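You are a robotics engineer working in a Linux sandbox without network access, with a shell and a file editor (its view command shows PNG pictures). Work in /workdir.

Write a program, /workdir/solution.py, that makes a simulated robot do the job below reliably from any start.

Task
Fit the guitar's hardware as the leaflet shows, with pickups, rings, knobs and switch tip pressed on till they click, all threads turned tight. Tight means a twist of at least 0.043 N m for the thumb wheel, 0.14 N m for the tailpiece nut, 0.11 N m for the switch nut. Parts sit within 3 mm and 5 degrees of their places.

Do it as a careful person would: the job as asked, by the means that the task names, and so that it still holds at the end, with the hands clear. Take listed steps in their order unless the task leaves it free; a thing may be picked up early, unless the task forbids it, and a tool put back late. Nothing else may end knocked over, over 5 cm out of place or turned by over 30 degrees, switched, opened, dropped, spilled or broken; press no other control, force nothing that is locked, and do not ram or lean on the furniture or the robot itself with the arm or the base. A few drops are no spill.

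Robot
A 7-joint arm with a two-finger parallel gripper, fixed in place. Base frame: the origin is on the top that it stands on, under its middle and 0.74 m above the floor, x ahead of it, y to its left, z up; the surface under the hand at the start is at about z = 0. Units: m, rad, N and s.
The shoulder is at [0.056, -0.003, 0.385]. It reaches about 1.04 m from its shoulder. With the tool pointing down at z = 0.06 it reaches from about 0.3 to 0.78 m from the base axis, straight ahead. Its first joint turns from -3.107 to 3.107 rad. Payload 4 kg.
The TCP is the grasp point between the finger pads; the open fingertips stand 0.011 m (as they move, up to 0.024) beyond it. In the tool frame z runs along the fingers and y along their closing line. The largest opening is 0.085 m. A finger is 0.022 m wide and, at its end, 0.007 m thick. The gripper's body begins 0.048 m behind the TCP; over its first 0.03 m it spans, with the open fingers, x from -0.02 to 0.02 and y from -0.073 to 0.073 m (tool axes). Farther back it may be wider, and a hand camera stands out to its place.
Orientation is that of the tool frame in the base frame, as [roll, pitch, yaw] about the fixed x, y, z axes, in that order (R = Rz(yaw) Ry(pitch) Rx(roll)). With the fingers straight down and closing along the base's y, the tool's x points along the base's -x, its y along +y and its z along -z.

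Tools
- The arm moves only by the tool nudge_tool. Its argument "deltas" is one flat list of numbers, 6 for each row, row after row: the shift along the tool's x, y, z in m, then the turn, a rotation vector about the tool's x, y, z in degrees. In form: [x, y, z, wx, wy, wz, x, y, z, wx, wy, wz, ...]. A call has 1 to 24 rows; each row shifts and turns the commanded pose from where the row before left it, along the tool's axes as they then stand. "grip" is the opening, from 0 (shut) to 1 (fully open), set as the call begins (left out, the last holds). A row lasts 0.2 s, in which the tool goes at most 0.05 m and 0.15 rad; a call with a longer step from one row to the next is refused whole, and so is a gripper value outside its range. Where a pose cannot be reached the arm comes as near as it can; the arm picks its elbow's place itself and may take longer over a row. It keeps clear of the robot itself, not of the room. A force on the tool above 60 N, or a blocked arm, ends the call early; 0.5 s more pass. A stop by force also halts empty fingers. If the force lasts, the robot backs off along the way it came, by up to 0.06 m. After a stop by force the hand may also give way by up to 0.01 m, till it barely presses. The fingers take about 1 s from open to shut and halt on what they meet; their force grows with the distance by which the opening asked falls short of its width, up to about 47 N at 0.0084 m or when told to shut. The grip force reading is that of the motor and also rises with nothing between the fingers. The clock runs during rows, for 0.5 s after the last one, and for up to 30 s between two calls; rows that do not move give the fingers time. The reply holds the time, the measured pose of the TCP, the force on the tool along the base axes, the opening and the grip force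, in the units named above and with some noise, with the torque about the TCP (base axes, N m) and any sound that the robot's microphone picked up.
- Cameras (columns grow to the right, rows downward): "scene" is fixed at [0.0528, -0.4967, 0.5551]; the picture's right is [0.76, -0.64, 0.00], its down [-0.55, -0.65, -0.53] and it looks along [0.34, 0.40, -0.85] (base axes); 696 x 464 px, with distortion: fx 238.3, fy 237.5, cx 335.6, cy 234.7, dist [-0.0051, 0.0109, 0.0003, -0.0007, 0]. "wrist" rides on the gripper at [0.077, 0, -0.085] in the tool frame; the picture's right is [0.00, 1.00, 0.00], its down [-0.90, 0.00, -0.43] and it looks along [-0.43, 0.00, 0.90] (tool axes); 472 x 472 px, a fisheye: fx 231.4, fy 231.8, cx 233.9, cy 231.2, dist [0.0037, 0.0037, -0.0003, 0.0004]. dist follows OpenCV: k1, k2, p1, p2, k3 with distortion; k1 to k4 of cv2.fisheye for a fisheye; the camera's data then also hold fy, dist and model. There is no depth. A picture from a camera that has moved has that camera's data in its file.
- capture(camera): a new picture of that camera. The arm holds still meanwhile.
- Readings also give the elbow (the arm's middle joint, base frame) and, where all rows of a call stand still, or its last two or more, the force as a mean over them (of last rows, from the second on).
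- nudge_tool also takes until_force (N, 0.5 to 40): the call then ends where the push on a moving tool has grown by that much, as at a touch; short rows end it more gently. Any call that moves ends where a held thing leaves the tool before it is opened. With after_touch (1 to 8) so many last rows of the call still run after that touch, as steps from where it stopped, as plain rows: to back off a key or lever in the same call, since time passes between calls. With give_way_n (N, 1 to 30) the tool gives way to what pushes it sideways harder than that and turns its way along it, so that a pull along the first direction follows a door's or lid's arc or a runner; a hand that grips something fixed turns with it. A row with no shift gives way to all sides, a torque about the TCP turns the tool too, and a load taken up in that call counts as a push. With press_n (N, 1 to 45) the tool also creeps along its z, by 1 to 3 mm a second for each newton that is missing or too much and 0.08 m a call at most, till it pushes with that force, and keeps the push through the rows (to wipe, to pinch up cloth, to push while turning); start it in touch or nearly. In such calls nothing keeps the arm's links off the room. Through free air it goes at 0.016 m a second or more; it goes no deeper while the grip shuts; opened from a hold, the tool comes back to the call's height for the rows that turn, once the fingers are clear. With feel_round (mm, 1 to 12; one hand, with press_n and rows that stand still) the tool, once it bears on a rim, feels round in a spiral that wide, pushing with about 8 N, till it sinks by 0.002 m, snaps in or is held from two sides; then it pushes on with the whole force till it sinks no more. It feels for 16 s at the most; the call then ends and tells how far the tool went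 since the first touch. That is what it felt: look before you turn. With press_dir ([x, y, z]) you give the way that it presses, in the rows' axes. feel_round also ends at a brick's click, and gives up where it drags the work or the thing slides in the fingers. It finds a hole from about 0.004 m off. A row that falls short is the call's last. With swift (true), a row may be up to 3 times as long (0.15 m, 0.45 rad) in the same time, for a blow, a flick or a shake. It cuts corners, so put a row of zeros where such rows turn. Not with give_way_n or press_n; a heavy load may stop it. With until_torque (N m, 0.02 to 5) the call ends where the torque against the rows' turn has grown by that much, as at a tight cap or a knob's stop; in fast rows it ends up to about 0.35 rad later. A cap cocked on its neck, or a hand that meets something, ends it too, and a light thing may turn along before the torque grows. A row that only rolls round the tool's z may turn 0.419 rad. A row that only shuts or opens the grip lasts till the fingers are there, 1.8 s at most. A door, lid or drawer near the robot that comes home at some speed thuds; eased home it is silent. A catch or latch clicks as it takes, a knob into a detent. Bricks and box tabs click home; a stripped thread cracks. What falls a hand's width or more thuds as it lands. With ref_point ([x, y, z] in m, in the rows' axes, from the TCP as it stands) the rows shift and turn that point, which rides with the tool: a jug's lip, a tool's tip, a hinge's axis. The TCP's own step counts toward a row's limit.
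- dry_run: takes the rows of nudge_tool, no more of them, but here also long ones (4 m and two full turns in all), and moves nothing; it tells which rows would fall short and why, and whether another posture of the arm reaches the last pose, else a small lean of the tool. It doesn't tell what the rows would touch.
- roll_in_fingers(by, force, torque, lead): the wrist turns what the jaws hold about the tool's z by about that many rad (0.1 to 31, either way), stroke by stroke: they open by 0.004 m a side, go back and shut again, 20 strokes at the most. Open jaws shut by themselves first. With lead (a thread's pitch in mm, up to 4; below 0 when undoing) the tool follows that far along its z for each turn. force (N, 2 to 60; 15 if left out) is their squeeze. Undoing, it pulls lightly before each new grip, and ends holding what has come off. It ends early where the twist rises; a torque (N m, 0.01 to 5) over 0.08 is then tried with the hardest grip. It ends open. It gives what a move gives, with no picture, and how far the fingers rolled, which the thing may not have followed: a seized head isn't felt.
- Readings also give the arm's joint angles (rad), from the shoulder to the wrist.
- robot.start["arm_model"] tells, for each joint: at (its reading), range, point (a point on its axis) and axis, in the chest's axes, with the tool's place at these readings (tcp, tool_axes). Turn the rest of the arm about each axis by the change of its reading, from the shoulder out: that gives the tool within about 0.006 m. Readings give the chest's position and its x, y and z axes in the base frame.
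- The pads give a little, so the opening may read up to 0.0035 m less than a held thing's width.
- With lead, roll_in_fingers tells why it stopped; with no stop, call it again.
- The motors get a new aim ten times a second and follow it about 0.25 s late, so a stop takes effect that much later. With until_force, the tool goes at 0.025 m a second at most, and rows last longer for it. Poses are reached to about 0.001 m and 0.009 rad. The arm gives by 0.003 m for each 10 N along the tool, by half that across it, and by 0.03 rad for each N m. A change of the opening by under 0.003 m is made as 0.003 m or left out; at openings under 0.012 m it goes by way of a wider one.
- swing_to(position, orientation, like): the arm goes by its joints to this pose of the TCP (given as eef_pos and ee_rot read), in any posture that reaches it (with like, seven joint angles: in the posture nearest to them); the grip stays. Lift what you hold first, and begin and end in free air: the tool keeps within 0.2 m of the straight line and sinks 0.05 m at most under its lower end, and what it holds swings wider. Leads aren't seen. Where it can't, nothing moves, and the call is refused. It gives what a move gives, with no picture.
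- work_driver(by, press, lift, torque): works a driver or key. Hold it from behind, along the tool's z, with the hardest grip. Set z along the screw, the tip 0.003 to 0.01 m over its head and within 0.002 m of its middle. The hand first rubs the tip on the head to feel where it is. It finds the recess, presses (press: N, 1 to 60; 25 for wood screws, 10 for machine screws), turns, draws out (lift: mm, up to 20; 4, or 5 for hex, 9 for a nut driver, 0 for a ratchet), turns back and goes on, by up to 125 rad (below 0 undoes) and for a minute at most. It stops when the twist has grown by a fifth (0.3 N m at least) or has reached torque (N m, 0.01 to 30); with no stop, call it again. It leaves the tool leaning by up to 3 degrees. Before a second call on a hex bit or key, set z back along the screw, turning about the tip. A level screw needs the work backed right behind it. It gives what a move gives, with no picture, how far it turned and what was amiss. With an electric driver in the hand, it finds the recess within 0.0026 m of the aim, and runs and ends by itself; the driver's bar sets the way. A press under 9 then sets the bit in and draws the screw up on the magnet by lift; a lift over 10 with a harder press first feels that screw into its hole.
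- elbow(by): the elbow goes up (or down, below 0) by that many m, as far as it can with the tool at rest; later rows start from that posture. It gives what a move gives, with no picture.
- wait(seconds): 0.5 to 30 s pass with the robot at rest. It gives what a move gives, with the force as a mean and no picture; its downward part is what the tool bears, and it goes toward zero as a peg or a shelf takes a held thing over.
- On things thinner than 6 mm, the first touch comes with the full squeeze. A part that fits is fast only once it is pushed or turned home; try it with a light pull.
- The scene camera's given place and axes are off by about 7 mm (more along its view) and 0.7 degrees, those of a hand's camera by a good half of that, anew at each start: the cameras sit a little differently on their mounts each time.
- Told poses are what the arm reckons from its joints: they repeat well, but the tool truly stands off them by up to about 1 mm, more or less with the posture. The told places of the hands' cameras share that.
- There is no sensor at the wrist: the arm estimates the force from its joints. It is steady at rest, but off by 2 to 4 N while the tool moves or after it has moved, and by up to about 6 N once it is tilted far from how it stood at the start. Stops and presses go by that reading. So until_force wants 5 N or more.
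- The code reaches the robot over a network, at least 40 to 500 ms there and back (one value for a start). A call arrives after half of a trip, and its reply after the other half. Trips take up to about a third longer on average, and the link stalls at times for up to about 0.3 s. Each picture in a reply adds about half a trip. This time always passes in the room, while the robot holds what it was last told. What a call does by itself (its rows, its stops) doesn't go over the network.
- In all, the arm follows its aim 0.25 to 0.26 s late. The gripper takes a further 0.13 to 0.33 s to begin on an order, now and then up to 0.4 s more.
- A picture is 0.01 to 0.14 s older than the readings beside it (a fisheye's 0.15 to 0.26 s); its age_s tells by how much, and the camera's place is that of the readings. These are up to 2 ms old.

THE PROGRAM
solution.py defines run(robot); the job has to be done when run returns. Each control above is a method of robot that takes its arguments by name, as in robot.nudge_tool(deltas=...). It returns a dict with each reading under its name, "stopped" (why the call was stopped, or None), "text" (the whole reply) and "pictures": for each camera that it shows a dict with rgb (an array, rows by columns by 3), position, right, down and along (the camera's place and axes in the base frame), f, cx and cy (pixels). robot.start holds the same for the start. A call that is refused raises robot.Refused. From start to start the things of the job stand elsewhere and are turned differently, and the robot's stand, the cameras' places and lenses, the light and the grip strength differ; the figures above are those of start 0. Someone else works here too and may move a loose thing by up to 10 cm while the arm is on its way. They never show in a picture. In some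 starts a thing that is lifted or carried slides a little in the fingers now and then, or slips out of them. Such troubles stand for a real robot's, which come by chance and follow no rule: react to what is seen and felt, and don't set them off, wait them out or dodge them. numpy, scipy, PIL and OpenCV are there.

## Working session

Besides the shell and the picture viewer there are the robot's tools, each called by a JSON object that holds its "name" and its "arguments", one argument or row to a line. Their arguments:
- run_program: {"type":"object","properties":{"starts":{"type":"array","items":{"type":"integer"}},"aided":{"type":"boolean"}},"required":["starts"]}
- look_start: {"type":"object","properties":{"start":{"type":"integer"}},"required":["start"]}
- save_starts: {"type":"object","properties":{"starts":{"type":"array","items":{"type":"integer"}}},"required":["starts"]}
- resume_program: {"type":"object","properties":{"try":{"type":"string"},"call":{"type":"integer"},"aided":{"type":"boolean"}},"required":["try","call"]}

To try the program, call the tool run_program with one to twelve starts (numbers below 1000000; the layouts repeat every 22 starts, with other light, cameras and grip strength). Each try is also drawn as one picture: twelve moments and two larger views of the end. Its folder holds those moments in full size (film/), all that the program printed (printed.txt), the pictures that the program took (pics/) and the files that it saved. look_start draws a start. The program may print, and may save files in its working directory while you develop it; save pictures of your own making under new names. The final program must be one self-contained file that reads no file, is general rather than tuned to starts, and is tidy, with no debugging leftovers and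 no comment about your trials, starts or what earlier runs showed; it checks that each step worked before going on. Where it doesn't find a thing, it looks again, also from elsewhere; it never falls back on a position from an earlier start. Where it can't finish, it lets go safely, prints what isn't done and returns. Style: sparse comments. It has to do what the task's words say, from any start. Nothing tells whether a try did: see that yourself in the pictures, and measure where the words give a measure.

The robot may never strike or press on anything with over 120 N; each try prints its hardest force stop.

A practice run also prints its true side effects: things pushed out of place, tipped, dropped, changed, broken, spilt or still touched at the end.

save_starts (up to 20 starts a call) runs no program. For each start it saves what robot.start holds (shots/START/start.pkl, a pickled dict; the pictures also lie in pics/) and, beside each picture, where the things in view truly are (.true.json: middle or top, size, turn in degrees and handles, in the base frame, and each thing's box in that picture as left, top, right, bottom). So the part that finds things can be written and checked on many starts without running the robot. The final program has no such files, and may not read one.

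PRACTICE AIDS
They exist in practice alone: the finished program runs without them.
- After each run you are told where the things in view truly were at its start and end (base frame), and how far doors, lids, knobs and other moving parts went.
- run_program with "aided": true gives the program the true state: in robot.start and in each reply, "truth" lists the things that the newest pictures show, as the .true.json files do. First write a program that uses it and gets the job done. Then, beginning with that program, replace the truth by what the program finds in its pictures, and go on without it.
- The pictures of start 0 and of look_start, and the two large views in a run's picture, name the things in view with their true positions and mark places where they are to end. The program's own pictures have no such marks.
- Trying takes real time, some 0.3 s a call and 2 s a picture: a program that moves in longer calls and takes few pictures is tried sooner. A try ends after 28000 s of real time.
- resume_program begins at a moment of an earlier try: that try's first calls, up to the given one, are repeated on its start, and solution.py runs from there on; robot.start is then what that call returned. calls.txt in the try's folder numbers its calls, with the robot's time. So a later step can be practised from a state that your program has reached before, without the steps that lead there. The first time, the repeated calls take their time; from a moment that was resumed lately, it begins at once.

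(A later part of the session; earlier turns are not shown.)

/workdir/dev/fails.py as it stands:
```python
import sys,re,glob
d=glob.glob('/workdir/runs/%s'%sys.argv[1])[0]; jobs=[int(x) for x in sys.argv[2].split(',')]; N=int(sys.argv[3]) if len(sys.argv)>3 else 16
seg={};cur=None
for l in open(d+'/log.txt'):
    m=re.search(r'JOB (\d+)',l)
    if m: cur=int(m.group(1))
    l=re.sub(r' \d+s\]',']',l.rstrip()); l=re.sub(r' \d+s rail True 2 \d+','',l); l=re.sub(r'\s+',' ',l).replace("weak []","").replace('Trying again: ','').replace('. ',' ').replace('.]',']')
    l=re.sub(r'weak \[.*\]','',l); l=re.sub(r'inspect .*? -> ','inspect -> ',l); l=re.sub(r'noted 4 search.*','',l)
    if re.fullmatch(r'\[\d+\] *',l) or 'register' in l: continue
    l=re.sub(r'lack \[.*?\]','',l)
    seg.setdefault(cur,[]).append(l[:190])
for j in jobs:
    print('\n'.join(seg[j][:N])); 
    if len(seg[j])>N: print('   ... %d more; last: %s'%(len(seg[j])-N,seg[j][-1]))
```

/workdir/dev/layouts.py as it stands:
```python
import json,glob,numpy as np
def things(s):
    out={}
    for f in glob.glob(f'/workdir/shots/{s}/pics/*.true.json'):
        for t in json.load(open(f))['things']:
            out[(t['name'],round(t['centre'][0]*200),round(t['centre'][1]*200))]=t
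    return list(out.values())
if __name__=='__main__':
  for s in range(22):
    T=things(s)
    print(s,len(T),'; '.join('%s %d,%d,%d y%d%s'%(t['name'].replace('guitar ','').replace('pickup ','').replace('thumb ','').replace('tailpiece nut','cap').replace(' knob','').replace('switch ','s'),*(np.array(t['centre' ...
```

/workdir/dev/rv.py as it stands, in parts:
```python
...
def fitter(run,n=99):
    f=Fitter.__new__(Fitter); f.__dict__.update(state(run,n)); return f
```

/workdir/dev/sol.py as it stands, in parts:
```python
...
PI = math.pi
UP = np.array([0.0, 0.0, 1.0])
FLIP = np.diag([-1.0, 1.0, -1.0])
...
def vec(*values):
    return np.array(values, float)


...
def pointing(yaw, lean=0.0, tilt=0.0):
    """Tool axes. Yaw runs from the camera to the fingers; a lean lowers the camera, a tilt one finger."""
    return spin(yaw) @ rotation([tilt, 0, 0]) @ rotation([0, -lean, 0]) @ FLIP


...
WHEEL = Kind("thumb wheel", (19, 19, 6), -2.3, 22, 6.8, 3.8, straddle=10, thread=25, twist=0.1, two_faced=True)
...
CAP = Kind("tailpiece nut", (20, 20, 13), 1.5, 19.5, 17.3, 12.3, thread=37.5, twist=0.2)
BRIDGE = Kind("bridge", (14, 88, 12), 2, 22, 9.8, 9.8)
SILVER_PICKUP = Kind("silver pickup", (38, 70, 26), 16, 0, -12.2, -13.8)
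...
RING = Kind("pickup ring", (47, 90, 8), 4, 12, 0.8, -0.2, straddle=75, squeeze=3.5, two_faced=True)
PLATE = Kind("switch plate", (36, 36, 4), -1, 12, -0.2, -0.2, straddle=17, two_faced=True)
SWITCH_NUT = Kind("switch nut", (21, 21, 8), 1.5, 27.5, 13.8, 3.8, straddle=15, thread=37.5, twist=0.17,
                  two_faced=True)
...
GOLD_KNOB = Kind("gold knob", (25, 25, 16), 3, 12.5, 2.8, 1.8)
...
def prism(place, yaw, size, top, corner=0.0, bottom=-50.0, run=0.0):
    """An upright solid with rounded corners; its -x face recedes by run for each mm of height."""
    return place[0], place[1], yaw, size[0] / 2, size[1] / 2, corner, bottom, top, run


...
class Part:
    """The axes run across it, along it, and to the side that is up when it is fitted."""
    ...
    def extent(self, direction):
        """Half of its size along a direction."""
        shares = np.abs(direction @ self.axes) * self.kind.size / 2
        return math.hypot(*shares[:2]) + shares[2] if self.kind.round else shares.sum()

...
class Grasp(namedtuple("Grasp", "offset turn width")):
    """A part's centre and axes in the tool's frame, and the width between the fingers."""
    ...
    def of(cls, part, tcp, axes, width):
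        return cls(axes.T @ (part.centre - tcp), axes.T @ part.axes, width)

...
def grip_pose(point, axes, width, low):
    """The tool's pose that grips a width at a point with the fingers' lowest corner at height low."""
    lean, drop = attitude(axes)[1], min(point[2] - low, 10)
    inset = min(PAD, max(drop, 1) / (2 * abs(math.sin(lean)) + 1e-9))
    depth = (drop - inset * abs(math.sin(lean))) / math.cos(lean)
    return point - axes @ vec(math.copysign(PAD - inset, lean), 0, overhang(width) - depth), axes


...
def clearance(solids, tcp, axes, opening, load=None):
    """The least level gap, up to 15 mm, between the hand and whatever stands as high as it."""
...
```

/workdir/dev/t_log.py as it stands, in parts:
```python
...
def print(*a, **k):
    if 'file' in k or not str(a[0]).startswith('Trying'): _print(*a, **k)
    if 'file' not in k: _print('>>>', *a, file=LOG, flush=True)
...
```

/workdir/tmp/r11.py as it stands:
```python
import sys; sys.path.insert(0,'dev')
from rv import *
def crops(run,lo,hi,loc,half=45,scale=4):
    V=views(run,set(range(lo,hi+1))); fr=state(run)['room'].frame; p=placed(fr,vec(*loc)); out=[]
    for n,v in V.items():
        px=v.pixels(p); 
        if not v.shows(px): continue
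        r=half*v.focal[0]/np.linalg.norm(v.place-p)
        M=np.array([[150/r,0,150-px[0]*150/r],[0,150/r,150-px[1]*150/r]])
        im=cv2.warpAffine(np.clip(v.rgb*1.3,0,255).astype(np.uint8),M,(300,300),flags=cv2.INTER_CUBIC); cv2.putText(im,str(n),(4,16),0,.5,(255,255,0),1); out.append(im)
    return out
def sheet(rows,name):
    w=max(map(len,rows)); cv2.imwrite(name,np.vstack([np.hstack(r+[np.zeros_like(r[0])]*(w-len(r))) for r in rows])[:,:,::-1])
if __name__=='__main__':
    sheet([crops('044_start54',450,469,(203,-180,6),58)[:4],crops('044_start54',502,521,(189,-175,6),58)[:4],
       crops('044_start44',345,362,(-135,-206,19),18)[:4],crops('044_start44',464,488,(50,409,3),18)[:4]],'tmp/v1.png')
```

```bash
cd /workdir
cat > tmp/r14.py <<'E'
import sys; sys.path.insert(0,'dev')
from rv import *
f=fitter('044_start44',1); 
none=np.array([prism((5000,0),0,(1,1),1)])
for kind,h in ((WHEEL,1.5),(SWITCH_NUT,1.5),(PLATE,1.5),(RING,1.5),(RING,4),(GOLD_KNOB,1.5),(CAP,1.5),(BRIDGE,1.5),(BRIDGE,7.5),(SILVER_PICKUP,1.5),(SILVER_PICKUP,16)):
    print(kind.name,h)
    for lean in (0,.45,.55,.65,.75,.85,-.45,-.55,-.75,-.87,-1.0,-1.1):
        part=Part(kind,vec(400,0,kind.size[2]/2),np.eye(3)@FLIP); w=kind.size[0]
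        pose=grip_pose(part.centre,pointing(PI/2,lean),w,h)
        if clearance(none,*pose,w+11)<0: continue
        g=Grasp.of(part,*pose,w); ok=[]
        for l2 in np.arange(-1.3,1.1,.05):
            p=Part(kind,np.zeros(3),pointing(0,l2)@g.turn); p.centre=vec(400,0,p.extent(UP))
            hs=[x for x in (0,2,4,8) if clearance(none,g.pose(p)[0]+x*UP,g.pose(p)[1],w+10)>0]
            if hs: ok.append((l2,hs[0]))
        far=max(ok,key=lambda o:abs(o[0]-lean)); f0=max((o for o in ok if o[1]==0),key=lambda o:abs(o[0]-lean)); f4=max((o for o in ok if o[1]<=4),key=lambda o:abs(o[0]-lean))
        print('  %.2f: h0 %.2f(%d) h4 %.2f(%d)'%(lean,f0[0],np.degrees(abs(f0[0]-lean)),f4[0],np.degrees(abs(f4[0]-lean))),end=';')
    print()
E
python tmp/r14.py
```

```text
thumb wheel 1.5
  0.00: h0 0.75(42) h4 -1.10(63);  0.45: h0 -0.40(48) h4 -0.70(65);  0.55: h0 -0.40(54) h4 -0.70(71);  0.65: h0 -0.45(63) h4 -0.65(74);  0.75: h0 -0.45(68) h4 -0.65(80);  -0.45: h0 0.40(48) h4 0.70(65);  -0.55: h0 0.40(54) h4 0.70(71);  -0.75: h0 0.45(68) h4 0.65(80);  -0.87: h0 0.40(72) h4 0.65(87);  -1.00: h0 0.40(80) h4 0.60(91);  -1.10: h0 0.40(85) h4 0.60(97);
switch nut 1.5
  0.00: h0 -1.10(63) h4 -1.15(65);  0.45: h0 -0.50(54) h4 -0.80(71);  0.55: h0 -0.50(60) h4 -0.80(77);  0.65: h0 -0.50(65) h4 -0.75(80);  0.75: h0 -0.50(71) h4 -0.70(83);  -0.45: h0 0.50(54) h4 0.75(68);  -0.55: h0 0.50(60) h4 0.75(74);  -0.75: h0 0.50(71) h4 0.70(83);  -0.87: h0 0.45(75) h4 0.70(89);  -1.00: h0 0.45(83) h4 0.70(97);  -1.10: h0 0.40(85) h4 0.65(100);
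switch plate 1.5
  0.00: h0 -1.15(65) h4 -1.20(68);  0.45: h0 -1.05(85) h4 -1.10(88);  0.55: h0 -1.05(91) h4 -1.10(94);  0.65: h0 -1.05(97) h4 -1.10(100);  0.75: h0 -1.00(100) h4 -1.10(105);  -0.45: h0 0.80(71) h4 0.80(71);  -0.55: h0 0.80(77) h4 0.80(77);  -0.75: h0 0.80(88) h4 0.80(88);  -0.87: h0 0.80(95) h4 0.80(95);  -1.00: h0 0.80(103) h4 0.80(103);  -1.10: h0 0.80(108) h4 0.80(108);
pickup ring 1.5
  0.00: h0 -1.30(74) h4 -1.30(74);  0.45: h0 -1.30(100) h4 -1.30(100);  0.55: h0 -1.30(105) h4 -1.30(105);  0.65: h0 -1.30(111) h4 -1.30(111);  0.75: h0 -1.25(114) h4 -1.30(117);  -0.45: h0 0.95(80) h4 1.00(83);  -0.55: h0 0.95(85) h4 1.00(88);  -0.75: h0 0.95(97) h4 1.00(100);  -0.87: h0 0.95(104) h4 1.00(107);  -1.00: h0 0.95(111) h4 0.95(111);  -1.10: h0 0.95(117) h4 0.95(117);
pickup ring 4
  0.00: h0 -1.30(74) h4 -1.30(74);  0.45: h0 -1.30(100) h4 -1.30(100);  0.55: h0 -1.30(105) h4 -1.30(105);  0.65: h0 -1.25(108) h4 -1.30(111);  0.75: h0 -1.25(114) h4 -1.30(117);  -0.45: h0 0.95(80) h4 1.00(83);  -0.55: h0 0.95(85) h4 1.00(88);  -0.75: h0 0.95(97) h4 1.00(100);  -0.87: h0 0.95(104) h4 1.00(107);  -1.00: h0 0.95(111) h4 1.00(114);  -1.10: h0 0.95(117) h4 0.95(117);
gold knob 1.5
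  0.00: h0 -1.10(63) h4 -1.15(65);  0.45: h0 -0.90(77) h4 -1.10(88);  0.55: h0 -0.80(77) h4 -1.10(94);  0.65: h0 -0.70(77) h4 -1.10(100);  0.75: h0 -0.60(77) h4 -1.10(105);  -0.45: h0 0.75(68) h4 0.80(71);  -0.55: h0 0.75(74) h4 0.80(77);  -0.75: h0 0.60(77) h4 0.75(85);  -0.87: h0 0.55(81) h4 0.75(92);  -1.00: h0 0.45(83) h4 0.75(100);  -1.10: h0 0.35(83) h4 0.75(105);
tailpiece nut 1.5
  0.00: h0 -0.95(54) h4 -1.15(65);  0.45: h0 -0.60(60) h4 -0.95(80);  0.55: h0 -0.55(63) h4 -0.85(80);  0.65: h0 -0.50(65) h4 -0.75(80);  0.75: h0 -0.45(68) h4 -0.70(83);  -0.45: h0 0.60(60) h4 0.80(71);  -0.55: h0 0.55(63) h4 0.75(74);  -0.75: h0 0.45(68) h4 0.70(83);  -0.87: h0 0.40(72) h4 0.60(84);  -1.00: h0 0.35(77) h4 0.55(88);  -1.10: h0 0.30(80) h4 0.50(91);
bridge 1.5
  0.00: h0 -1.30(74) h4 -1.30(74);  0.45: h0 -1.30(100) h4 -1.30(100);  0.55: h0 -1.30(105) h4 -1.30(105);  0.65: h0 -1.30(111) h4 -1.30(111);  0.75: h0 -1.30(117) h4 -1.30(117);  -0.45: h0 1.00(83) h4 1.00(83);  -0.55: h0 1.00(88) h4 1.00(88);  -0.75: h0 0.95(97) h4 1.00(100);  -0.87: h0 0.95(104) h4 1.00(107);  -1.00: h0 0.95(111) h4 1.00(114);  -1.10: h0 0.95(117) h4 0.95(117);
bridge 7.5
  0.00: h0 -1.30(74) h4 -1.30(74);  0.45: h0 -1.30(100) h4 -1.30(100);  0.55: h0 -1.30(105) h4 -1.30(105);  0.65: h0 -1.30(111) h4 -1.30(111);  0.75: h0 -1.25(114) h4 -1.30(117);  -0.45: h0 1.00(83) h4 1.00(83);  -0.55: h0 1.00(88) h4 1.00(88);  -0.75: h0 1.00(100) h4 1.00(100);  -0.87: h0 1.00(107) h4 1.00(107);  -1.00: h0 0.95(111) h4 1.00(114);  -1.10: h0 0.95(117) h4 1.00(120);
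silver pickup 1.5
  0.00: h0 -1.30(74) h4 -1.30(74);  0.45: h0 -1.30(100) h4 -1.30(100);  0.55: h0 -1.30(105) h4 -1.30(105);  0.65: h0 -1.25(108) h4 -1.30(111);  0.75: h0 -1.25(114) h4 -1.30(117);  -0.45: h0 0.95(80) h4 0.95(80);  -0.55: h0 0.95(85) h4 0.95(85);  -0.75: h0 0.90(94) h4 0.95(97);  -0.87: h0 0.90(101) h4 0.95(104);  -1.00: h0 0.90(108) h4 0.95(111);  -1.10: h0 0.90(114) h4 0.90(114);
silver pickup 16
  0.00: h0 -1.30(74) h4 -1.30(74);  0.45: h0 -1.25(97) h4 -1.25(97);  0.55: h0 -1.25(103) h4 -1.25(103);  0.65: h0 -1.25(108) h4 -1.25(108);  0.75: h0 -1.25(114) h4 -1.25(114);  0.85: h0 -1.25(120) h4 -1.25(120);  -0.45: h0 0.95(80) h4 0.95(80);  -0.55: h0 0.90(83) h4 0.95(85);  -0.75: h0 0.95(97) h4 0.95(97);  -0.87: h0 0.95(104) h4 0.95(104);  -1.00: h0 0.95(111) h4 0.95(111);  -1.10: h0 0.95(117) h4 0.95(117);
```

```bash
cd /workdir && cat > tmp/r15.py <<'E'
import sys; sys.path.insert(0,'dev'); sys.path.insert(0,'tmp')
from rv import *
from r11 import *
sheet([crops('044_start54',988,1007,(180,-178,7),50)[:4],crops('044_start54',1086,1107,(-312,-331,7),50)[:4],
 crops('044_start54',1172,1193,(-310,-332,7),50)[:4],crops('044_start57',2282,2299,(18,137,49),50)[:4],crops('044_start60',995,1014,(177,-95,8),50)[:2]+crops('044_start60',1369,1389,(177,-95,8),50)[:2]],'tmp/v1.png')
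E
python tmp/r15.py
```

```text
(no output)
```

View /workdir/tmp/v1.png

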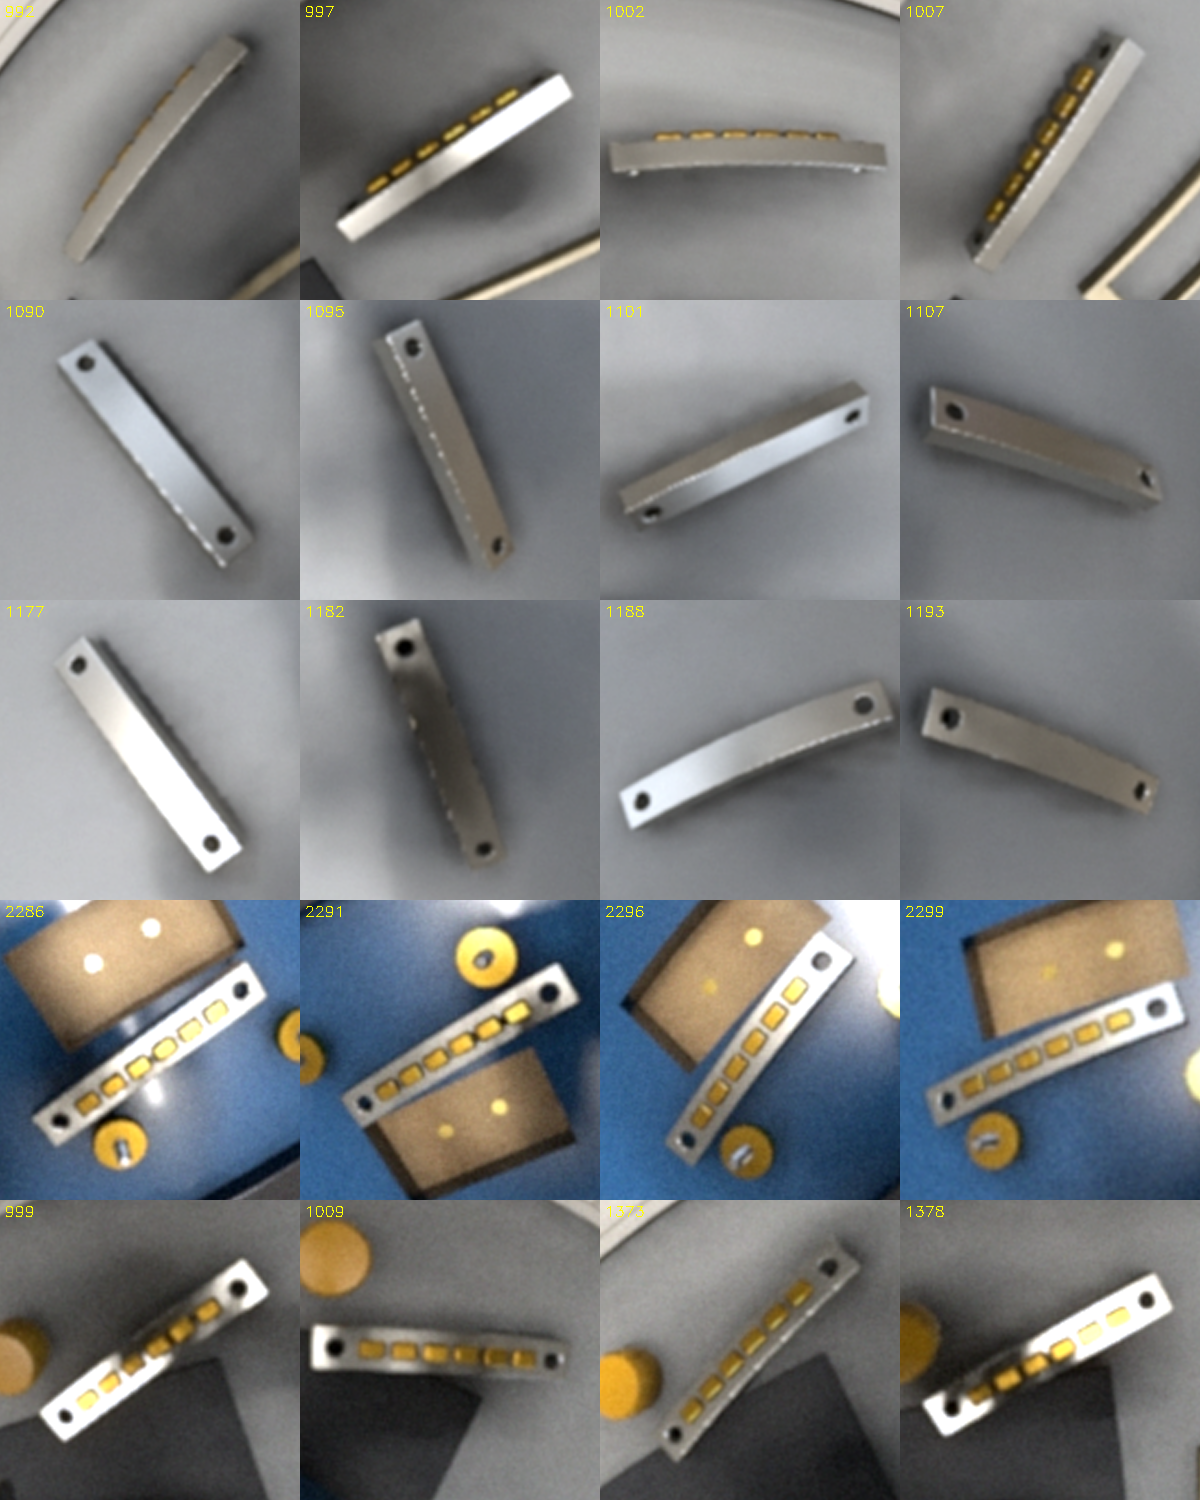

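```bash
cd /workdir && awk '$1>=1007 && $1<=1215' runs/044_start54/trace.txt | grep "pick>grip\|put_down>lower\|release\|drag" | cut -c1-210 | sed 's/stops so far.*//'; echo; awk '$1>=1425 && $1<=1465' runs/044_start60/trace.txt | grep -v capture | cut -c1-200 | sed -n '12,45p'
```

```text
1008 2516 fetch>pick>grip nudge 1 {'grip': 0.30172248513145145} [ 522.4 -188.9   81.3] [-235.7    6.7] F [-0.4  0.7  2.2] w 25.6 0N 
1019 2536 fetch>pick>grip nudge 1 {'grip': 0.03529411764705882} [ 481.9 -257.7   35.3] [-262.9    0.1] F [0.1 0.6 0.6] w 9.0 40N 
1026 2556 fetch>put_down>lower>move nudge 13 {'until_force': 6} [  14.6 -399.6   23.8] [-250.4    0.5] F [-0.3  2.2 -1. ] w 9.0 40N 
1027 2557 fetch>put_down>release>grip nudge 1 {'grip': 0.18823529411764706} [  14.2 -399.5   24.7] [-251.2   -0.3] F [-0.7  2.1  1.3] w 16.0 0N 
1028 2559 fetch>put_down>release>move nudge 5  [  26.5 -394.8   31.3] [-251.2   -0.4] F [-1.7  1.5 -0.3] w 16.0 0N 
1029 2561 fetch>put_down>release>lift nudge 5  [  26.5 -394.7   66.9] [-251.2   -0.4] F [ 0.2  1.5 -1.6] w 16.0 0N 
1053 2614 fetch>pick>grip nudge 1 {'grip': 0.2716092801712302} [-103.5 -314.9   70.2] [-263.     0.1] F [-0.1  1.3  0.6] w 23.0 0N 
1064 2634 fetch>pick>grip nudge 1 {'grip': 0.03529411764705882} [  -8.3 -407.1   37.2] [-251.8   -0.1] F [ 0.5 -0.2  1.4] w 1.9 0N 
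1108 2744 fetch>pick>grip nudge 1 {'grip': 0.27058823529411796} [  87.4 -457.1   71.5] [27.9  0.1] F [1.  0.6 1.6] w 23.0 0N 
1119 2767 fetch>pick>grip nudge 1 {'grip': 0.03529411764705882} [ -12.  -409.6   37.6] [-72.3   0.3] F [1.6 2.3 8. ] w 0.6 9N 
1163 2881 fetch>drag>grip nudge 1 {'grip': 0.0} [  80.7 -460.3   71.5] [27.2 -0.1] F [0.5 0.1 1.5] w 0.0 42N 
1164 2883 fetch>drag>travel>move nudge 3  [  80.4 -460.2  125. ] [27.2 -0.2] F [ 0.6  0.9 -0.4] w 0.0 42N 
1165 2888 fetch>drag>travel>swing swing 0  [  -7.8 -431.9  125.4] [89.9 -0.1] F [1.8 0.3 0.6] w 0.0 42N 
1166 2891 fetch>drag>travel>move nudge 7 {'until_force': 12} [  -7.5 -431.8   57.8] [89.9 -0. ] F [-0.6  1.1  0.2] w 0.0 42N 
1167 2893 fetch>drag>settle>move nudge 3  [  -7.6 -431.8   58.1] [89.9 -0.1] F [-0.4  1.3  0.2] w 0.0 42N 
1168 2894 fetch>drag>settle>move nudge 3  [  -7.8 -432.8   58. ] [89.9 -0.1] F [-0.4  1.3  0. ] w 0.0 42N 
1169 2898 fetch>drag>lower>move nudge 13 {'until_force': 6} [  -8.2 -433.    39.5] [89.9 -0.1] F [ 1.2 -0.2  0.7] w 0.0 42N ['stopped in row 13: the force on the tool changed by as much as was asked; the comman
1170 2899 fetch>drag nudge 3 {'press_n': 8} [  -0.3 -433.1   35.7] [89.9 -0.1] F [-0.8  0.2  2.7] w 0.0 44N 
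1171 2901 fetch>drag>lift nudge 5  [   0.3 -433.    74.7] [89.9 -0.1] F [ 0.7  0.3 -1.4] w 0.0 42N 
1194 2945 fetch>pick>grip nudge 1 {'grip': 0.2941176470588236} [  89.6 -458.8   71.5] [28.1 -0.1] F [0.6 0.4 0.6] w 25.0 0N 
1206 2969 fetch>pick>grip nudge 1 {'grip': 0.058823529411764705} [  -5.8 -412.6   33.8] [-253.7   26.3] F [-1.1  1.9 -0.9] w 14.1 47N 
1211 2989 fetch>put_down>lower>move nudge 13 {'until_force': 6} [  83.7 -548.3   48.8] [-178.7  -60.3] F [ 4.7 -2.7 -0.7] w 14.1 48N 
1212 2990 fetch>put_down>release>grip nudge 1 {'grip': 0.2823529411764706} [  83.5 -548.2   48.4] [-178.7  -60.3] F [ 4.7 -3.2 -1.9] w 24.0 0N 
1213 2992 fetch>put_down>release>lift nudge 5  [  83.2 -548.3   84.4] [-178.8  -60.3] F [ 3.5 -2.3 -2.9] w 24.0 0N 

1437 3483 put_on>travel>swing swing 0  [302.8 120.2 125.7] [-180.9   10.2] F [ 0.5 -0.2  0. ] w 14.0 32N 
1438 3484 put_on>travel>move nudge 2 {'until_force': 12} [302.7 120.8 113.2] [-180.9   10.2] F [-1.3 -0.5 -0.1] w 14.0 33N 
1439 3486 put_on>lower>move nudge 5 {'until_force': 6} [302.6 120.9  96. ] [-180.9   10.2] F [-0.2  0.2  0.3] w 14.0 32N 
1440 3487 put_on>settle>move nudge 3  [302.8 120.9  96.4] [-180.9   10.2] F [-0.2  0.2  0.4] w 14.0 33N 
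1441 3490 put_on>lower>move nudge 9 {'until_force': 6} [302.  120.2  81.1] [-180.9   10.2] F [-0.7 -1.   1.9] w 14.0 32N ['stopped in row 9: the force on the tool changed by as much as was asked; the 
1442 3491 put_on>release>grip nudge 1 {'grip': 0.23529411764705882} [302.  120.2  81.1] [-180.9   10.2] F [-0.6 -1.   1.6] w 20.0 0N 
1443 3493 put_on>release>lift nudge 5  [302.6 120.1 116.3] [-180.9   10.2] F [-0.8 -1.5 -0.8] w 20.0 0N 
1444 3495 check_guitar>grip nudge 1 {'grip': 1.0} [302.8 120.3 116.2] [-180.9   10.2] F [-0.7 -1.3 -0.8] w 85.2 0N 
1445 3496 check_guitar>look_from>travel>move nudge 1  [303.2 120.8 125.2] [-180.9   10.1] F [-0.2 -0.5  1.2] w 85.2 0N 
1446 3500 check_guitar>look_from>travel>swing swing 0  [284.2   9.4 215.2] [-139.4    0.1] F [ 0.5 -0.2  0.7] w 85.2 0N 
1447 3501 check_guitar>look_from>look wait 0 {'seconds': 0.5} [284.3   9.5 215. ] [-139.4    0.2] F [ 0.6 -0.2  0.8] w 85.2 0N 
1449 3503 fasten>touch>grip nudge 1 {'grip': 0.0} [284.3   9.5 215. ] [-139.4    0.2] F [ 0.7 -0.1  0.8] w 0.0 37N 
1450 3507 fasten>touch>travel>swing swing 0  [292.5 120.5 124.6] [-181.    10.4] F [-1.2 -1.3  1.1] w 0.0 37N 
1451 3508 fasten>touch>travel>move nudge 2 {'until_force': 12} [292.5 120.2 114.8] [-181.    10.4] F [0.1 0.6 1.2] w 0.0 37N 
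1452 3509 fasten>touch>lower>move nudge 2 {'until_force': 6} [291.9 120.4 106.7] [-181.    10.5] F [-0.3 -0.3  1.6] w 0.0 37N 
1453 3510 fasten>touch>settle>move nudge 3  [292.1 120.5 106.9] [-181.    10.4] F [-0.2 -0.3  1.7] w 0.0 37N 
1454 3514 fasten>touch>lower>move nudge 11 {'until_force': 6} [305.6 123.7  98.7] [-181.2    8.4] F [14.2  3.1 20.3] w 0.0 36N ['stopped in row 11: the force on the tool changed by as much as was aske
1455 3515 fasten>push nudge 4 {'press_n': 12} [292.1 120.3  79.5] [-180.9   10.4] F [ 0.1 -0.9  1.4] w 0.0 37N 
1456 3516 fasten>lift nudge 2  [291.8 120.   89.3] [-181.    10.4] F [ 0.4 -2.2  0.4] w 0.0 36N 
1457 3517 fasten>touch>grip nudge 1 {'grip': 0.0} [291.7 120.   89. ] [-180.9   10.4] F [ 0.3 -2.1  0.3] w 0.0 37N 
1458 3518 fasten>touch>travel>move nudge 2  [291.3 119.9 125.3] [-181.    10.3] F [ 0.7 -1.2 -1.1] w 0.0 37N 
1459 3520 fasten>touch>travel>swing swing 0  [292.1 120.6 124.8] [-180.9   10.4] F [-0.2 -1.   0. ] w 0.0 37N 
1460 3521 fasten>touch>travel>move nudge 2 {'until_force': 12} [292.4 120.6 110.4] [-180.9   10.4] F [-1.8 -0.3  1.6] w 0.0 37N 
1461 3522 fasten>touch>lower>move nudge 2 {'until_force': 6} [292.2 120.6 102.6] [-180.9   10.5] F [-0.8  0.5  2.1] w 0.0 37N 
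1462 3523 fasten>touch>settle>move nudge 3  [292.4 120.7 102.9] [-180.9   10.4] F [-0.8  0.3  2.1] w 0.0 37N 
1463 3526 fasten>touch>lower>move nudge 9 {'until_force': 6} [291.8 120.8  86. ] [-180.9   10.5] F [-1. -1.  1.] w 0.0 37N 
1464 3527 free_hand>grip nudge 1 {'grip': 0.09411764705882353} [291.9 120.7  86.1] [-180.9   10.4] F [-0.9 -1.   0.9] w 8.1 0N 
1465 3529 free_hand>lift nudge 5  [292.  120.7 126.7] [-180.9   10.4] F [-0.9 -1.   0.9] w 8.1 0N 
```

```bash
cd /workdir && grep -h "register\|turn by\|JOB [456]\|guitar \[" runs/044_start60/log.txt | cut -c1-100 | head -24; python dev/fails.py 044_start60 5 70 | sed -n '34,62p' | cut -c1-170; for s in 44 45 46 51 54 57 58 61; do echo $s $(grep -A1 -v "turn by" runs/044_start$s/log.txt | grep -B1 register | grep -v "^--" | awk '/turn by/{t=1;next} /register/{if(!t)print $4,$5,$6,$7,$8; t=0; next} {t=0}' | tr '\n' ';' | cut -c1-300); done
```

```text
[41 78s] guitar [302.3 -28.7  -0.1] mount [ 2.8  1.8 -0.6  1.1  1.9 -6. ] gains [ 9.7  9.9 10.8]
[541 1274s] turn by -7.6
[563 1332s] register [-27.1   1.   -7.3]
[599 1398s] turn by 7.3
[620 1444s] register [-6.2 -0.7 -0.9]
[717 1744s] JOB 4 tailpiece nut
[916 2248s] JOB 5 bridge
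[1480 3554s] register [ 18.8   9.9 -10.1]
[1765 4251s] turn by 10.1
[1785 4321s] register [40.9  8.5  0.8]
[1785 4321s] turn by -2.2
[1804 4355s] register [34.   7.6 -1. ]
[2120 5003s] JOB 6 silver pickup
[2260 5268s] turn by -4.8
[2279 5313s] register [17.9  7.4 -5.5]
[2510 5879s] turn by 5.5
[2531 5922s] register [27.   5.3  0.2]
[2531 5922s] turn by -1.6
[2550 5959s] register [22.4  4.9 -1.1]
[2550 5959s] turn by -13.4
[2571 6009s] register [-23.6  10.3 -14. ]
[2610 6084s] turn by 14.0
[2631 6134s] register [8.9 5.7 1. ]
[2631 6134s] turn by -2.3
>>> the bridge is not on its place
[1495] found ['bridge 0.30 [38 81 27] t95*'] truth [([47, 158, 59], 0)]
[1519] inspect -> None None
[1535] found ['bridge 0.24 [166 -13 10] t100*'] truth [([47, 158, 59], 0)]
[1557] inspect -> None None
[1571] found ['bridge 0.34 [244 -74 12] t98*'] truth [([47, 158, 59], 0)]
[1590] inspect -> None None
[1603] found ['bridge 0.33 [ 120 -111 4] t82*'] truth [([47, 158, 59], 0)]
[1625] inspect -> None None
[1639] found ['bridge 0.38 [ 245 -238 7] t90*'] truth [([47, 158, 59], 0)]
[1658] inspect -> bridge 1.00 [ 251 -231 12] t98*
[1665] drag bridge 1.00 [ 251 -231 12] t98* True bridge 1.00 [ 251 -231 12] t98* [ 34.9 -10.3]
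[1686] inspect -> bridge 1.00 [ 253 -232 12] t86*
[1694] drag bridge 1.00 [ 253 -232 12] t86* True bridge 1.00 [ 204 -182 12] t86* [ 35 -10.2]
[1716] inspect -> None None
[1730] found ['bridge 0.26 [159 -71 8] t93*'] truth [([47, 158, 59], 0)]
[1751] inspect -> None None
[1765] found [] truth [([47, 158, 59], 0)]
[1765] turn by 10.1
[1785] turn by -2.2
[1878] noted 19 survey  
[1900] inspect -> None None
[1914] found ['bridge 0.31 [251 -72 14] t94*'] truth [([39, 157, 59], 0)]
[1933] inspect -> None None
[1946] found ['bridge 0.32 [ 121 -107 7] t106*'] truth [([39, 157, 59], 0)]
[1968] inspect -> None None
[1982] found ['bridge 0.32 [256 -74 24] t93*'] truth [([39, 157, 59], 0)]
[2001] inspect -> None None
>>> the swing fell short (the arm was blocked (forearm on something outside); the commanded pose is now the measured one)
44
45
46
51
54 [15.9 0.5 6.9] ;
57 [-8.4 5.1 -1. ] ;
58
61
```

```bash
cd /workdir && grep -B7 -A2 "register \[15.9" runs/044_start54/log.txt | cut -c1-170; echo; grep -B8 -A2 "register \[-8.4" runs/044_start57/log.txt | cut -c1-170; grep -n "stopped in row.*limit" runs/044_start54/trace.txt | cut -c1-200
```

```text
[4123 9913s] touch 1.7 home 1.8 [-151.2   25.8] clicked
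[4124 9914s] JOB 15 black knob
[4129 9922s] turn by 8.4
[4150 9976s] register [16.1  0.3  6.8]
[4167 10008s] inspect black knob 0.68 [ -35. -270.    8.] t0 -> black knob 1.00 [ -34. -271.    8.] t0 err [ 0.9 -0.4  0. ] dyaw 0 tilt 0
[4167 10008s] pick [-195.    20.6] w 25 36 
[4192 10062s] put on [-143.2   20.6]
[4209 10093s] register [15.9  0.5  6.9]
[4209 10093s] turn by -8.2
[4231 10148s] register [-8.2 -0.2 -1.2]

[5025 10874s]    found ['black knob 0.51 [-110.  214.   56.] t0*'] truth [([-95, 97, 53], 0), ([-110, 155, 53], 0), ([-111, 213, 54], 0), ([-187, -229, 8], 0)]
[5025 10874s] turn by 5.6
[5047 10933s] register [-3.5  5.   0.4]
[5047 10933s] turn by -1.8
[5068 10976s] register [-8.3  5.  -1.1]
[5074 10985s] touch 3.0 home 1.8 [-136.3   20.6] 
[5085 10999s] touch 1.6 home 1.8 [-136.3   20.6] clicked
[5086 11000s] JOB 16 black knob
[5103 11028s] register [-8.4  5.1 -1. ]
[5119 11054s] inspect black knob 0.69 [-187. -230.    8.] t0 -> black knob 1.00 [-187. -230.    8.] t0 err [ 0.7 -0.4  0. ] dyaw 0 tilt 0
[5119 11054s] pick [-195.    10.3] w 25 36 
3713:3711 9054 fetch>pick>settle>move nudge 3  [  51.6 -564.3   25.4] [83.6 10.2] F [2.3 1.7 0.3] w 23.7 0N ['stops so far: 1, the hardest at 60 N', 'stopped in row 3: the force on the tool passed its
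```

```bash
cd /workdir && awk '$1>=3705 && $1<=3714' runs/044_start54/trace.txt | cut -c1-230; grep -B3 -A6 "^\[37[01][0-9] .*pick" runs/044_start54/log.txt | cut -c1-200; cat dev/ed.py; cat dev/fuzz.py; cat dev/t_lab.py | head -40
```

```text
3705 9044 fetch>pick>travel>move nudge 9 {'until_force': 12} [  49.9 -563.4   44.7] [83.4 10.2] F [ 2.3 -0.5  1. ] w 23.7 0N 
3706 9046 fetch>pick>settle>move nudge 3  [  49.9 -563.5   45.1] [83.4 10.1] F [ 2.5 -0.4  0.9] w 23.7 0N 
3707 9048 fetch>pick>lower>move nudge 6 {'until_force': 6} [  49.9 -563.8   30.8] [83.4 10.2] F [2.1 1.9 2.8] w 23.7 0N 
3708 9049 fetch>pick>settle>move nudge 3  [  49.6 -565.2   30.2] [83.3 10.5] F [0.4 0.7 3.9] w 23.7 1N 
3709 9051 fetch>pick>settle>move nudge 3  [  49.8 -566.4   30.1] [83.4  9.9] F [ 0.7 -1.4  7.5] w 23.7 1N 
3710 9052 fetch>pick>settle>move nudge 3  [  50.  -563.8   30.1] [83.5 10.5] F [-0.2 -0.6 12.9] w 23.7 1N 
3711 9054 fetch>pick>settle>move nudge 3  [  51.6 -564.3   25.4] [83.6 10.2] F [2.3 1.7 0.3] w 23.7 0N ['stops so far: 1, the hardest at 60 N', 'stopped in row 3: the force on the tool passed its limit at 60 N (the readings are fr
3712 9055 free_hand>grip nudge 1 {'grip': 0.3729411764705882} [  51.4 -564.5   25.3] [83.6 10.2] F [ 1.8  1.3 -0.5] w 31.7 0N ['stops so far: 1, the hardest at 60 N']
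3713 9057 free_hand>lift nudge 5  [  51.4 -563.7   65.3] [83.5 10.2] F [ 1.1  1.2 -0.6] w 31.7 0N ['stops so far: 1, the hardest at 60 N']
3714 9059 check_guitar>grip nudge 1 {'grip': 1.0} [  51.4 -563.8   65.1] [83.6 10.2] F [ 1.   1.1 -0.7] w 85.1 0N ['stops so far: 1, the hardest at 60 N']
[3681 8992s] noted 4 search switch tip 1.00 [-248. -469.   10.] t0 4s rail True 2 5 lack [] weak []
[3681 8992s]    found ['switch tip 0.51 [-251. -481.    6.] t90*'] truth []
[3701 9032s] inspect switch tip 0.51 [-251. -481.    6.] t90* -> switch tip 1.00 [-251. -482.    6.] t90* 
[3701 9032s] pick [83.4 10.3] w 12 23 
>>> Trying again: the hand fell short (stopped in row 3: the force on the tool passed its limit at 60 N (the readings are from after the stop); the commanded pose is now the measured one)
[3731 9087s] noted 4 search switch tip 1.00 [-251. -482.    6.] t90* 5s rail True 2 5 lack [] weak []
[3731 9087s]    found ['switch tip 0.51 [-247. -483.    6.] t90*'] truth []
[3751 9126s] inspect switch tip 0.51 [-247. -483.    6.] t90* -> switch tip 1.00 [-247. -483.    6.] t90* 
[3751 9126s] pick [86.6 10.3] w 12 23 
[3769 9176s] put down switch tip 1.00 [-254. -470.   10.] t0* [-185.1  -60.1]
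def sub(f,a,b,n=1):
    f='/workdir/'+f; s=open(f).read(); assert s.count(a)>=1,(f,a); open(f,'w').write(s.replace(a,b,n))
def between(f,a,b,new):
    f='/workdir/'+f; s=open(f).read(); i=s.index(a); j=s.index(b,i) if b else len(s); open(f,'w').write(s[:i]+new+s[j:])
"""planning-only: a part lands somewhere along its way; can it be fetched?  python fuzz.py SEED N"""
import sys; sys.path.insert(0,'/workdir/dev')
from reg_plan import *
class F2(Fake):
    def send(s,rows,**k): pass
    def lower(s,z,step=2):
        s.go(at_height(s.tcp,z+4*s.dragging),s.axes); return not s.dragging
    dragging=0
    def drag(s,part):
        s.dragging=1; c=part.centre; t=time.time()
        try: r=super().drag(part)
        finally: s.dragging=0
        s.out.append('drag(%s %.0fs)'%(r and (part.centre-c)[:2].round().tolist(),time.time()-t)); return r
def case(seed):
    rng=np.random.default_rng(seed); n=int(rng.integers(22)); f=F2(n); j=int(rng.integers(17)); room=f.room
    for job in JOBS[:j]:
        p=[p for p in room.loose if p.kind is job.kind]
        if p: room.loose.remove(p[0])
        room.fitted.append(job)
    job=JOBS[j]; p=[p for p in room.loose if p.kind is job.kind]
    if not p: return None
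    src=p[0].centre
    for q in p: room.loose.remove(q)
    f.others=p[1:]; seat=room.guitar.place(job.x,job.y)
    for _ in range(200):
        a,b=f.chain.polar(src,pointing(0)),f.chain.polar(seat,pointing(0)); w=min(1,rng.uniform(0,1.2))
        c=f.chain.from_polar(*(a+w*(b-a)))[0]+np.r_[rng.normal(size=2)*30,0]
        ways=resting(job.kind,False) if rng.random()<.6 else resting(job.kind,True)
        ax=spin(rng.uniform(0,7))@ways[rng.integers(len(ways))]; z=room.supports(c)[int(rng.random()<.5)*-1]
        part=Part(job.kind,c,ax,1,True); part.centre=at_height(c,z+part.extent(UP))
        S=room.solids(); top=z+2*part.extent(UP); W=S[(S[:,7]>z+1)&(S[:,6]<top)]
        pts=placed(vec(*part.solid()[:3]),np.vstack([polygon(*2*vec(*part.solid()[3:5]),top)*[k,m,1] for k,m in((1,1),(0,1),(1,0),(0,0),(1,.5))]))
        if gaps(pts,W).min()>0: break
    else: return None
    room.loose.append(part); where=unplaced(room.frame,part.centre).round(); tilt=np.degrees(part.tilt); f.out=[]; t=time.time()
    f.go(at_height(f.chain.shoulder+330*heading(-.3),200),pointing(PI-.3))
    try: f.fetch(job); ok=True
    except Trouble as e: ok=False; f.out.append(str(e))
    return ok,'seed %d layout %d job %d %s %s t%.0f %.0fs %s'%(seed,n,j,job.kind.name,where,tilt,time.time()-t,' '.join(f.out)),f
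if __name__=='__main__':
    a,n=map(int,sys.argv[1:3]); res=[]
    for seed in range(a,a+n):
        r=case(seed)
        if r:
            res.append(r[0])
            if not r[0] or 'drag' in r[1] or r[1].count('down')>2: print('ok  ' if r[0] else 'FAIL',r[1],flush=True)
    print(sum(res),len(res))
import pickle
np.set_printoptions(suppress=True, linewidth=170, precision=1)
STD = ('time', 'eef_pos', 'ee_rot', 'contact_force', 'torque', 'opening', 'finger_force', 'joint angles', 'elbow', 'joints allow', 'chest', 'mean force')
class Lab(Arm):
    def __init__(s, robot):
        if 'arm_model' not in robot.start:
            st = dict(robot.start if 'eef_pos' in robot.start else robot.wait(seconds=.5)); st.update(pickle.loads(bytes.fromhex(MODEL)))
            class R:
                start = st; Refused = robot.Refused
                def __getattr__(self, k): return getattr(robot, k)
            Arm.__init__(s, R())
        else: Arm.__init__(s, robot)
        s.truth = []; s.n = 0
    def say(s, tag, ref=0):
        print(tag, 'p', s.tcp - ref, 'att', np.degrees(attitude(s.axes)), 'F', s.force, 'w', round(s.opening, 1), 'j3 %.2f j7 %.2f' % (s.joints[2], s.joints[6]), [l for l in s.text.split('\n') if not l.startswith(STD)])
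    def look(s):
        s.call("wait", keep_aim=True, seconds=0.5)
        rep = s.robot.capture(camera="wrist"); s.truth = rep.get('truth', [])
        pickle.dump(dict(rep, tcp=s.tcp, axes=s.axes, opening=s.opening), open('g%02d.pkl' % s.n, 'wb')); s.n += 1
        return View(rep["pictures"]["wrist"], s.opening, s.mount, s.gains)
    def near(s, name, p, say=True):
        t = min([t for t in s.truth if t['name'] == name], key=lambda t: apart(np.array(t['centre']) * 1000, p))
        if say: print('   truth', name, np.array(t['centre']) * 1000 - p, t['yaw'], t['tilt'])
        return np.array(t['centre']) * 1000
    def go(s, p, R, z=150):
        if s.tcp[2] < z - 5: s.move(at_height(s.aim[0], z))
        top = at_height(p, max(z, p[2])); s.swing(top, R, s.chain.posture(top, R))
        if p[2] < z: s.move(p + 15 * UP); s.settle(p, R)
    def inward(s, p): return bearing(s.chain.shoulder - p)
    def feel(s, n=8, mm=3, rows=3):
        s.send([s.STILL] * rows, press_n=n, feel_round=mm, press_dir=(s.aim[1].T @ -UP).tolist())
def tool(point, R, w, below):
    """TCP so that the tool axis passes through point, fingertips `below` it."""
    return point + R[:, 2] * (below - overhang(w))
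MODEL='80049510040000000000007d94288c0961726d5f6d6f64656c947d94288c026174945d942847bfca17c1bda5119d473fde1d53cddd6e0547bfeafe1da7b0b392473ffa8a47ecfe9b7c473fd7fb69984a0e41473ff2e9ec2ce464994740034d4aa10e0221658c0572616e6765945d94285d942847c0086f44912988904740086f4491298890655d942847c00197c6fbd273d647400197c6fbd273d6655d942847c0086f44912988904740086f4491298890655d9428473fa1dfb9389b52004740043eef5ec80c74655d942847c0086f44912988904740086f4491298890655d942847c00056191148fda047400056191148fda0655d942847c0086f44912988904740086f449129889065658c05706f696e74945d94285d9428473faeb851eb851eb847000000000000000047bfc06c226809d495655d9428473fae28240b78034747bf75b573eab367a1470000000000000000655d9428473fc353f7ced9168747bf9f8a0902de00d2473fc80346dc5d6388655d9428473fcedc5d6388659547bfa71758e219652c473fd8240b780346dc655d9428473fd86c226809d495473fb6ae7d566cf41f473fd33b645a1cac08655d9428473fdd16872b020c4a473fc3b98c7e28240b473fd0aa64c2f837b5655d9428473fdd16872b020c4a473fc3bcd35a858794473fb7ced916872b0265658c0461786973945d94285d9428470000000000000000470000000000000000473ff0000000000000655d9428473fc9e83e425aee63473fef566cf41f212d470000000000000000655d942847bfdc68db8bac710d473fb780346dc5d63947bfec86594af4f0d8655d942847bfe08e8a71de69ad473fe92617c1bda512473fd5ab9f559b3d08655d942847bfe612d77318fc5047bfe3c01a36e2eb1c473fd837b4a2339c0f655d942847bfe5573eab367a10473fe7d8adab9f559b47bf1a36e2eb1c432d655d942847bf43a92a3055326147bf33a92a30553261473ff000000000000065658c06736c69646573945d942889898989898989658c03746370945d9428473fdd182a9930be0e473fc3c01a36e2eb1c47bfa923a29c779a6b658c09746f6f6c5f61786573945d94285d942847bff000000000000047bf5205bc01a36e2f47bf43a92a30553261655d942847bf5205bc01a36e2f473ff0000000000000473f33a92a30553261655d9428473f43a92a30553261473f33a92a3055326147bff00000000000006565758c0a63686573742061786573945d94285d9428473ff0000000000000473f3a36e2eb1c432d470000000000000000655d942847bf3a36e2eb1c432d473ff0000000000000470000000000000000655d9428470000000000000000470000000000000000473ff000000000000065658c0e636865737420706f736974696f6e945d9428470000000000000000478000000000000000473fd8a0902de00d1b65752e'
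```

```bash
cd /workdir && python dev/fails.py 044_start54 12 40 | cut -c1-150; grep -c "put down switch tip" runs/043_*/log.txt runs/044_*/log.txt | tr '\n' ' '; sed -n 1,60p dev/reg_plan.py
```

```text
[3611] JOB 12 switch tip
[3631] inspect -> switch tip 1.00 [-296 -446 6] t90
[3631] pick [-238.4 20.6] w 12 23
[3651] put down switch tip 1.00 [-248 -469 10] t0 [ 32 -54.4]
[3667] inspect -> None None
[3681] found ['switch tip 0.51 [-251 -481 6] t90*'] truth []
[3701] inspect -> switch tip 1.00 [-251 -482 6] t90*
[3701] pick [83.4 10.3] w 12 23
>>> the hand fell short (stopped in row 3: the force on the tool passed its limit at 60 N (the readings are from after the stop); the commanded pose i
[3731] found ['switch tip 0.51 [-247 -483 6] t90*'] truth []
[3751] inspect -> switch tip 1.00 [-247 -483 6] t90*
[3751] pick [86.6 10.3] w 12 23
[3769] put down switch tip 1.00 [-254 -470 10] t0* [-185.1 -60.1]
[3791] inspect -> switch tip 1.00 [-257 -485 6] t90*
[3791] pick [84.1 10.3] w 12 23
[3809] put down switch tip 1.00 [-214 -470 10] t0* [-180.9 -60.4]
[3831] inspect -> switch tip 1.00 [-214 -470 25] t0*
[3831] pick [90 -0] w 12 23
[3842] DROP u 0.63 at [ 6 -294 125]
>>> the switch tip left the fingers
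[3862] found ['switch tip 0.61 [ 87 -287 6] t90*'] truth []
[3883] inspect -> switch tip 1.00 [ 87 -287 6] t90*
[3883] pick [-2 20.6] w 12 23
[3902] put down switch tip 1.00 [ 151 -327 10] t0* [ 76.6 -54.4]
[3923] inspect -> switch tip 1.00 [ 152 -328 10] t0*
[3923] pick [-225 -0] w 12 23
[3940] put on [-201 0.1]
[3949] touch 18.9 home 18 [-196.1 0 ]
[3958] touch 17.6 home 18 [-196.1 0 ] clicked
runs/043_start22/log.txt:0 runs/043_start25/log.txt:1 runs/043_start26/log.txt:0 runs/043_start27/log.txt:0 runs/043_start28/log.txt:1 runs/043_start29/log.txt:0 runs/043_start38/log.txt:0 runs/043_start41/log.txt:0 runs/043_start42/log.txt:0 runs/043_start43/log.txt:2 runs/044_start44/log.txt:1 runs/044_start45/log.txt:0 runs/044_start46/log.txt:0 runs/044_start51/log.txt:0 runs/044_start52/log.txt:0 runs/044_start54/log.txt:4 runs/044_start57/log.txt:0 runs/044_start58/log.txt:0 runs/044_start60/log.txt:1 runs/044_start61/log.txt:0 """planning-only regression over the layouts"""
import sys,time; sys.path.insert(0,'/workdir/dev')
from rv import *
from layouts import things
import sol
ref=fitter('026_start2',0).room
class R: 
    class Refused(Exception): pass
class Fake(Fitter):
    def __init__(s,n):
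        r=R(); r.start=pickle.load(open(f'/workdir/shots/{n}/start.pkl','rb')); super().__init__(r); s.out=[]
        T=things(n); room=s.room
        plate=[t for t in T if t['name']=='switch plate'][0]
        yaw=PI/4 if n==20 else 0.
        pose=vec(412,20,yaw) if n==20 else vec(303,round((plate['centre'][1]*1000+256-21)/50)*50+21,0)
        room.guitar=Guitar(pose); room.frame=pose
        room.walls=[prism(room.place(0,AREA[1][0]-530),pose[2],(3000,1000),2000)]
        room.stand_ups=[(*placed(pose,unplaced(ref.frame,vec(a[0],a[1],0)))[:2],a[2]+yaw,*a[3:]) for a in ref.stand_ups]
        room.rail=Part(RAIL,room.place(-135,-231,4),spin(yaw)); k=0
        for t in T:
            if t['name'] not in NAMES: continue
            p=true_part(t)
            if t['tilt']>5:
                off=unplaced(pose,p.centre); side=bearing(vec(off[0]+135,wrap(off[1]+206,50),0))+yaw
                p.axes=rotation(np.radians(t['tilt'])*heading(side+PI/2)) if p.kind is not TIP else spin(np.radians(t['yaw']))@rotation([0,PI/2,0])
            if p.kind is SILVER_PICKUP:
                if k: p.kind=BLACK_PICKUP
                k+=1
            room.loose.append(p)
    def go(s,tcp,axes):
        s.tcp,s.axes=np.array(tcp),axes; s.aim=s.tcp,axes; q=s.chain.posture(tcp,axes)
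        if q is not None: s.joints=q
    def move(s,tcp,axes=None,**k): s.go(tcp,s.aim[1] if axes is None else axes); return True
    def swing(s,tcp,axes,j): s.go(tcp,axes)
    def settle(s,tcp,axes): s.go(tcp,axes)
    def lift(s,h): s.go(s.tcp+h*UP,s.axes)
    def grip(s,w): s.opening=max(w,s.want or 0); s.squeeze=30
    want=None
    def look(s): 
        v=R(); v.place=s.tcp+s.axes@CAMERA; return v
    def register(s): pass
    def check_guitar(s,job): assert s.look_from(s.room.guitar.place(45,90,300),s.room.guitar.place(45,90))
    def survey(s,*a): raise Impasse('survey')
    def inspect(s,g):
        s.grip(85); V=s.look_round(g.centre,3,(175,215,270),(0.33,0.55,0.8))
        n=sum(not hidden(s.room.screens(),v.place,g.centre[None])[0] for v in V)
        if n<3: s.out.append('views%d/%d'%(n,len(V)))
        return g
    def pick(s,part,take):
        sh=np.linalg.norm(take.shift); l=np.degrees(attitude(take.pose[1])[1])
        if sh or abs(l)>27 or apart(take.pose[0]+take.pose[1][:,2]*20,part.centre)>18 or take.grasp.width!=part.kind.size[0]: s.out.append('pick(l%.0f sh%.0f w%.0f)'%(l,sh,take.grasp.width))
        g=s.grip; s.grip=lambda w: setattr(s,'opening',max(w,take.grasp.width)); s.squeeze=30
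        try: super().pick(part,take)
        finally: del s.grip
    def put_down(s,job=None): super().put_down(job); s.out.append('down(%.0f%s)'%(np.degrees(s.room.loose[-1].tilt),' tilt%.0f'%np.degrees(math.asin(s.axes[2,1])) if abs(s.axes[2,1])>.1 else ''))
    def push_neck(s,turn):
        if abs(s.room.guitar.pose[2]+turn-s.room.frame[2])>.02: s.out.append('turn%.0f'%np.degrees(s.room.guitar.pose[2]+turn-s.room.frame[2]))
        super().push_neck(turn)
    def fasten(s,job):
        s.touch(job,job.kind.catch); s.lift(20)
```

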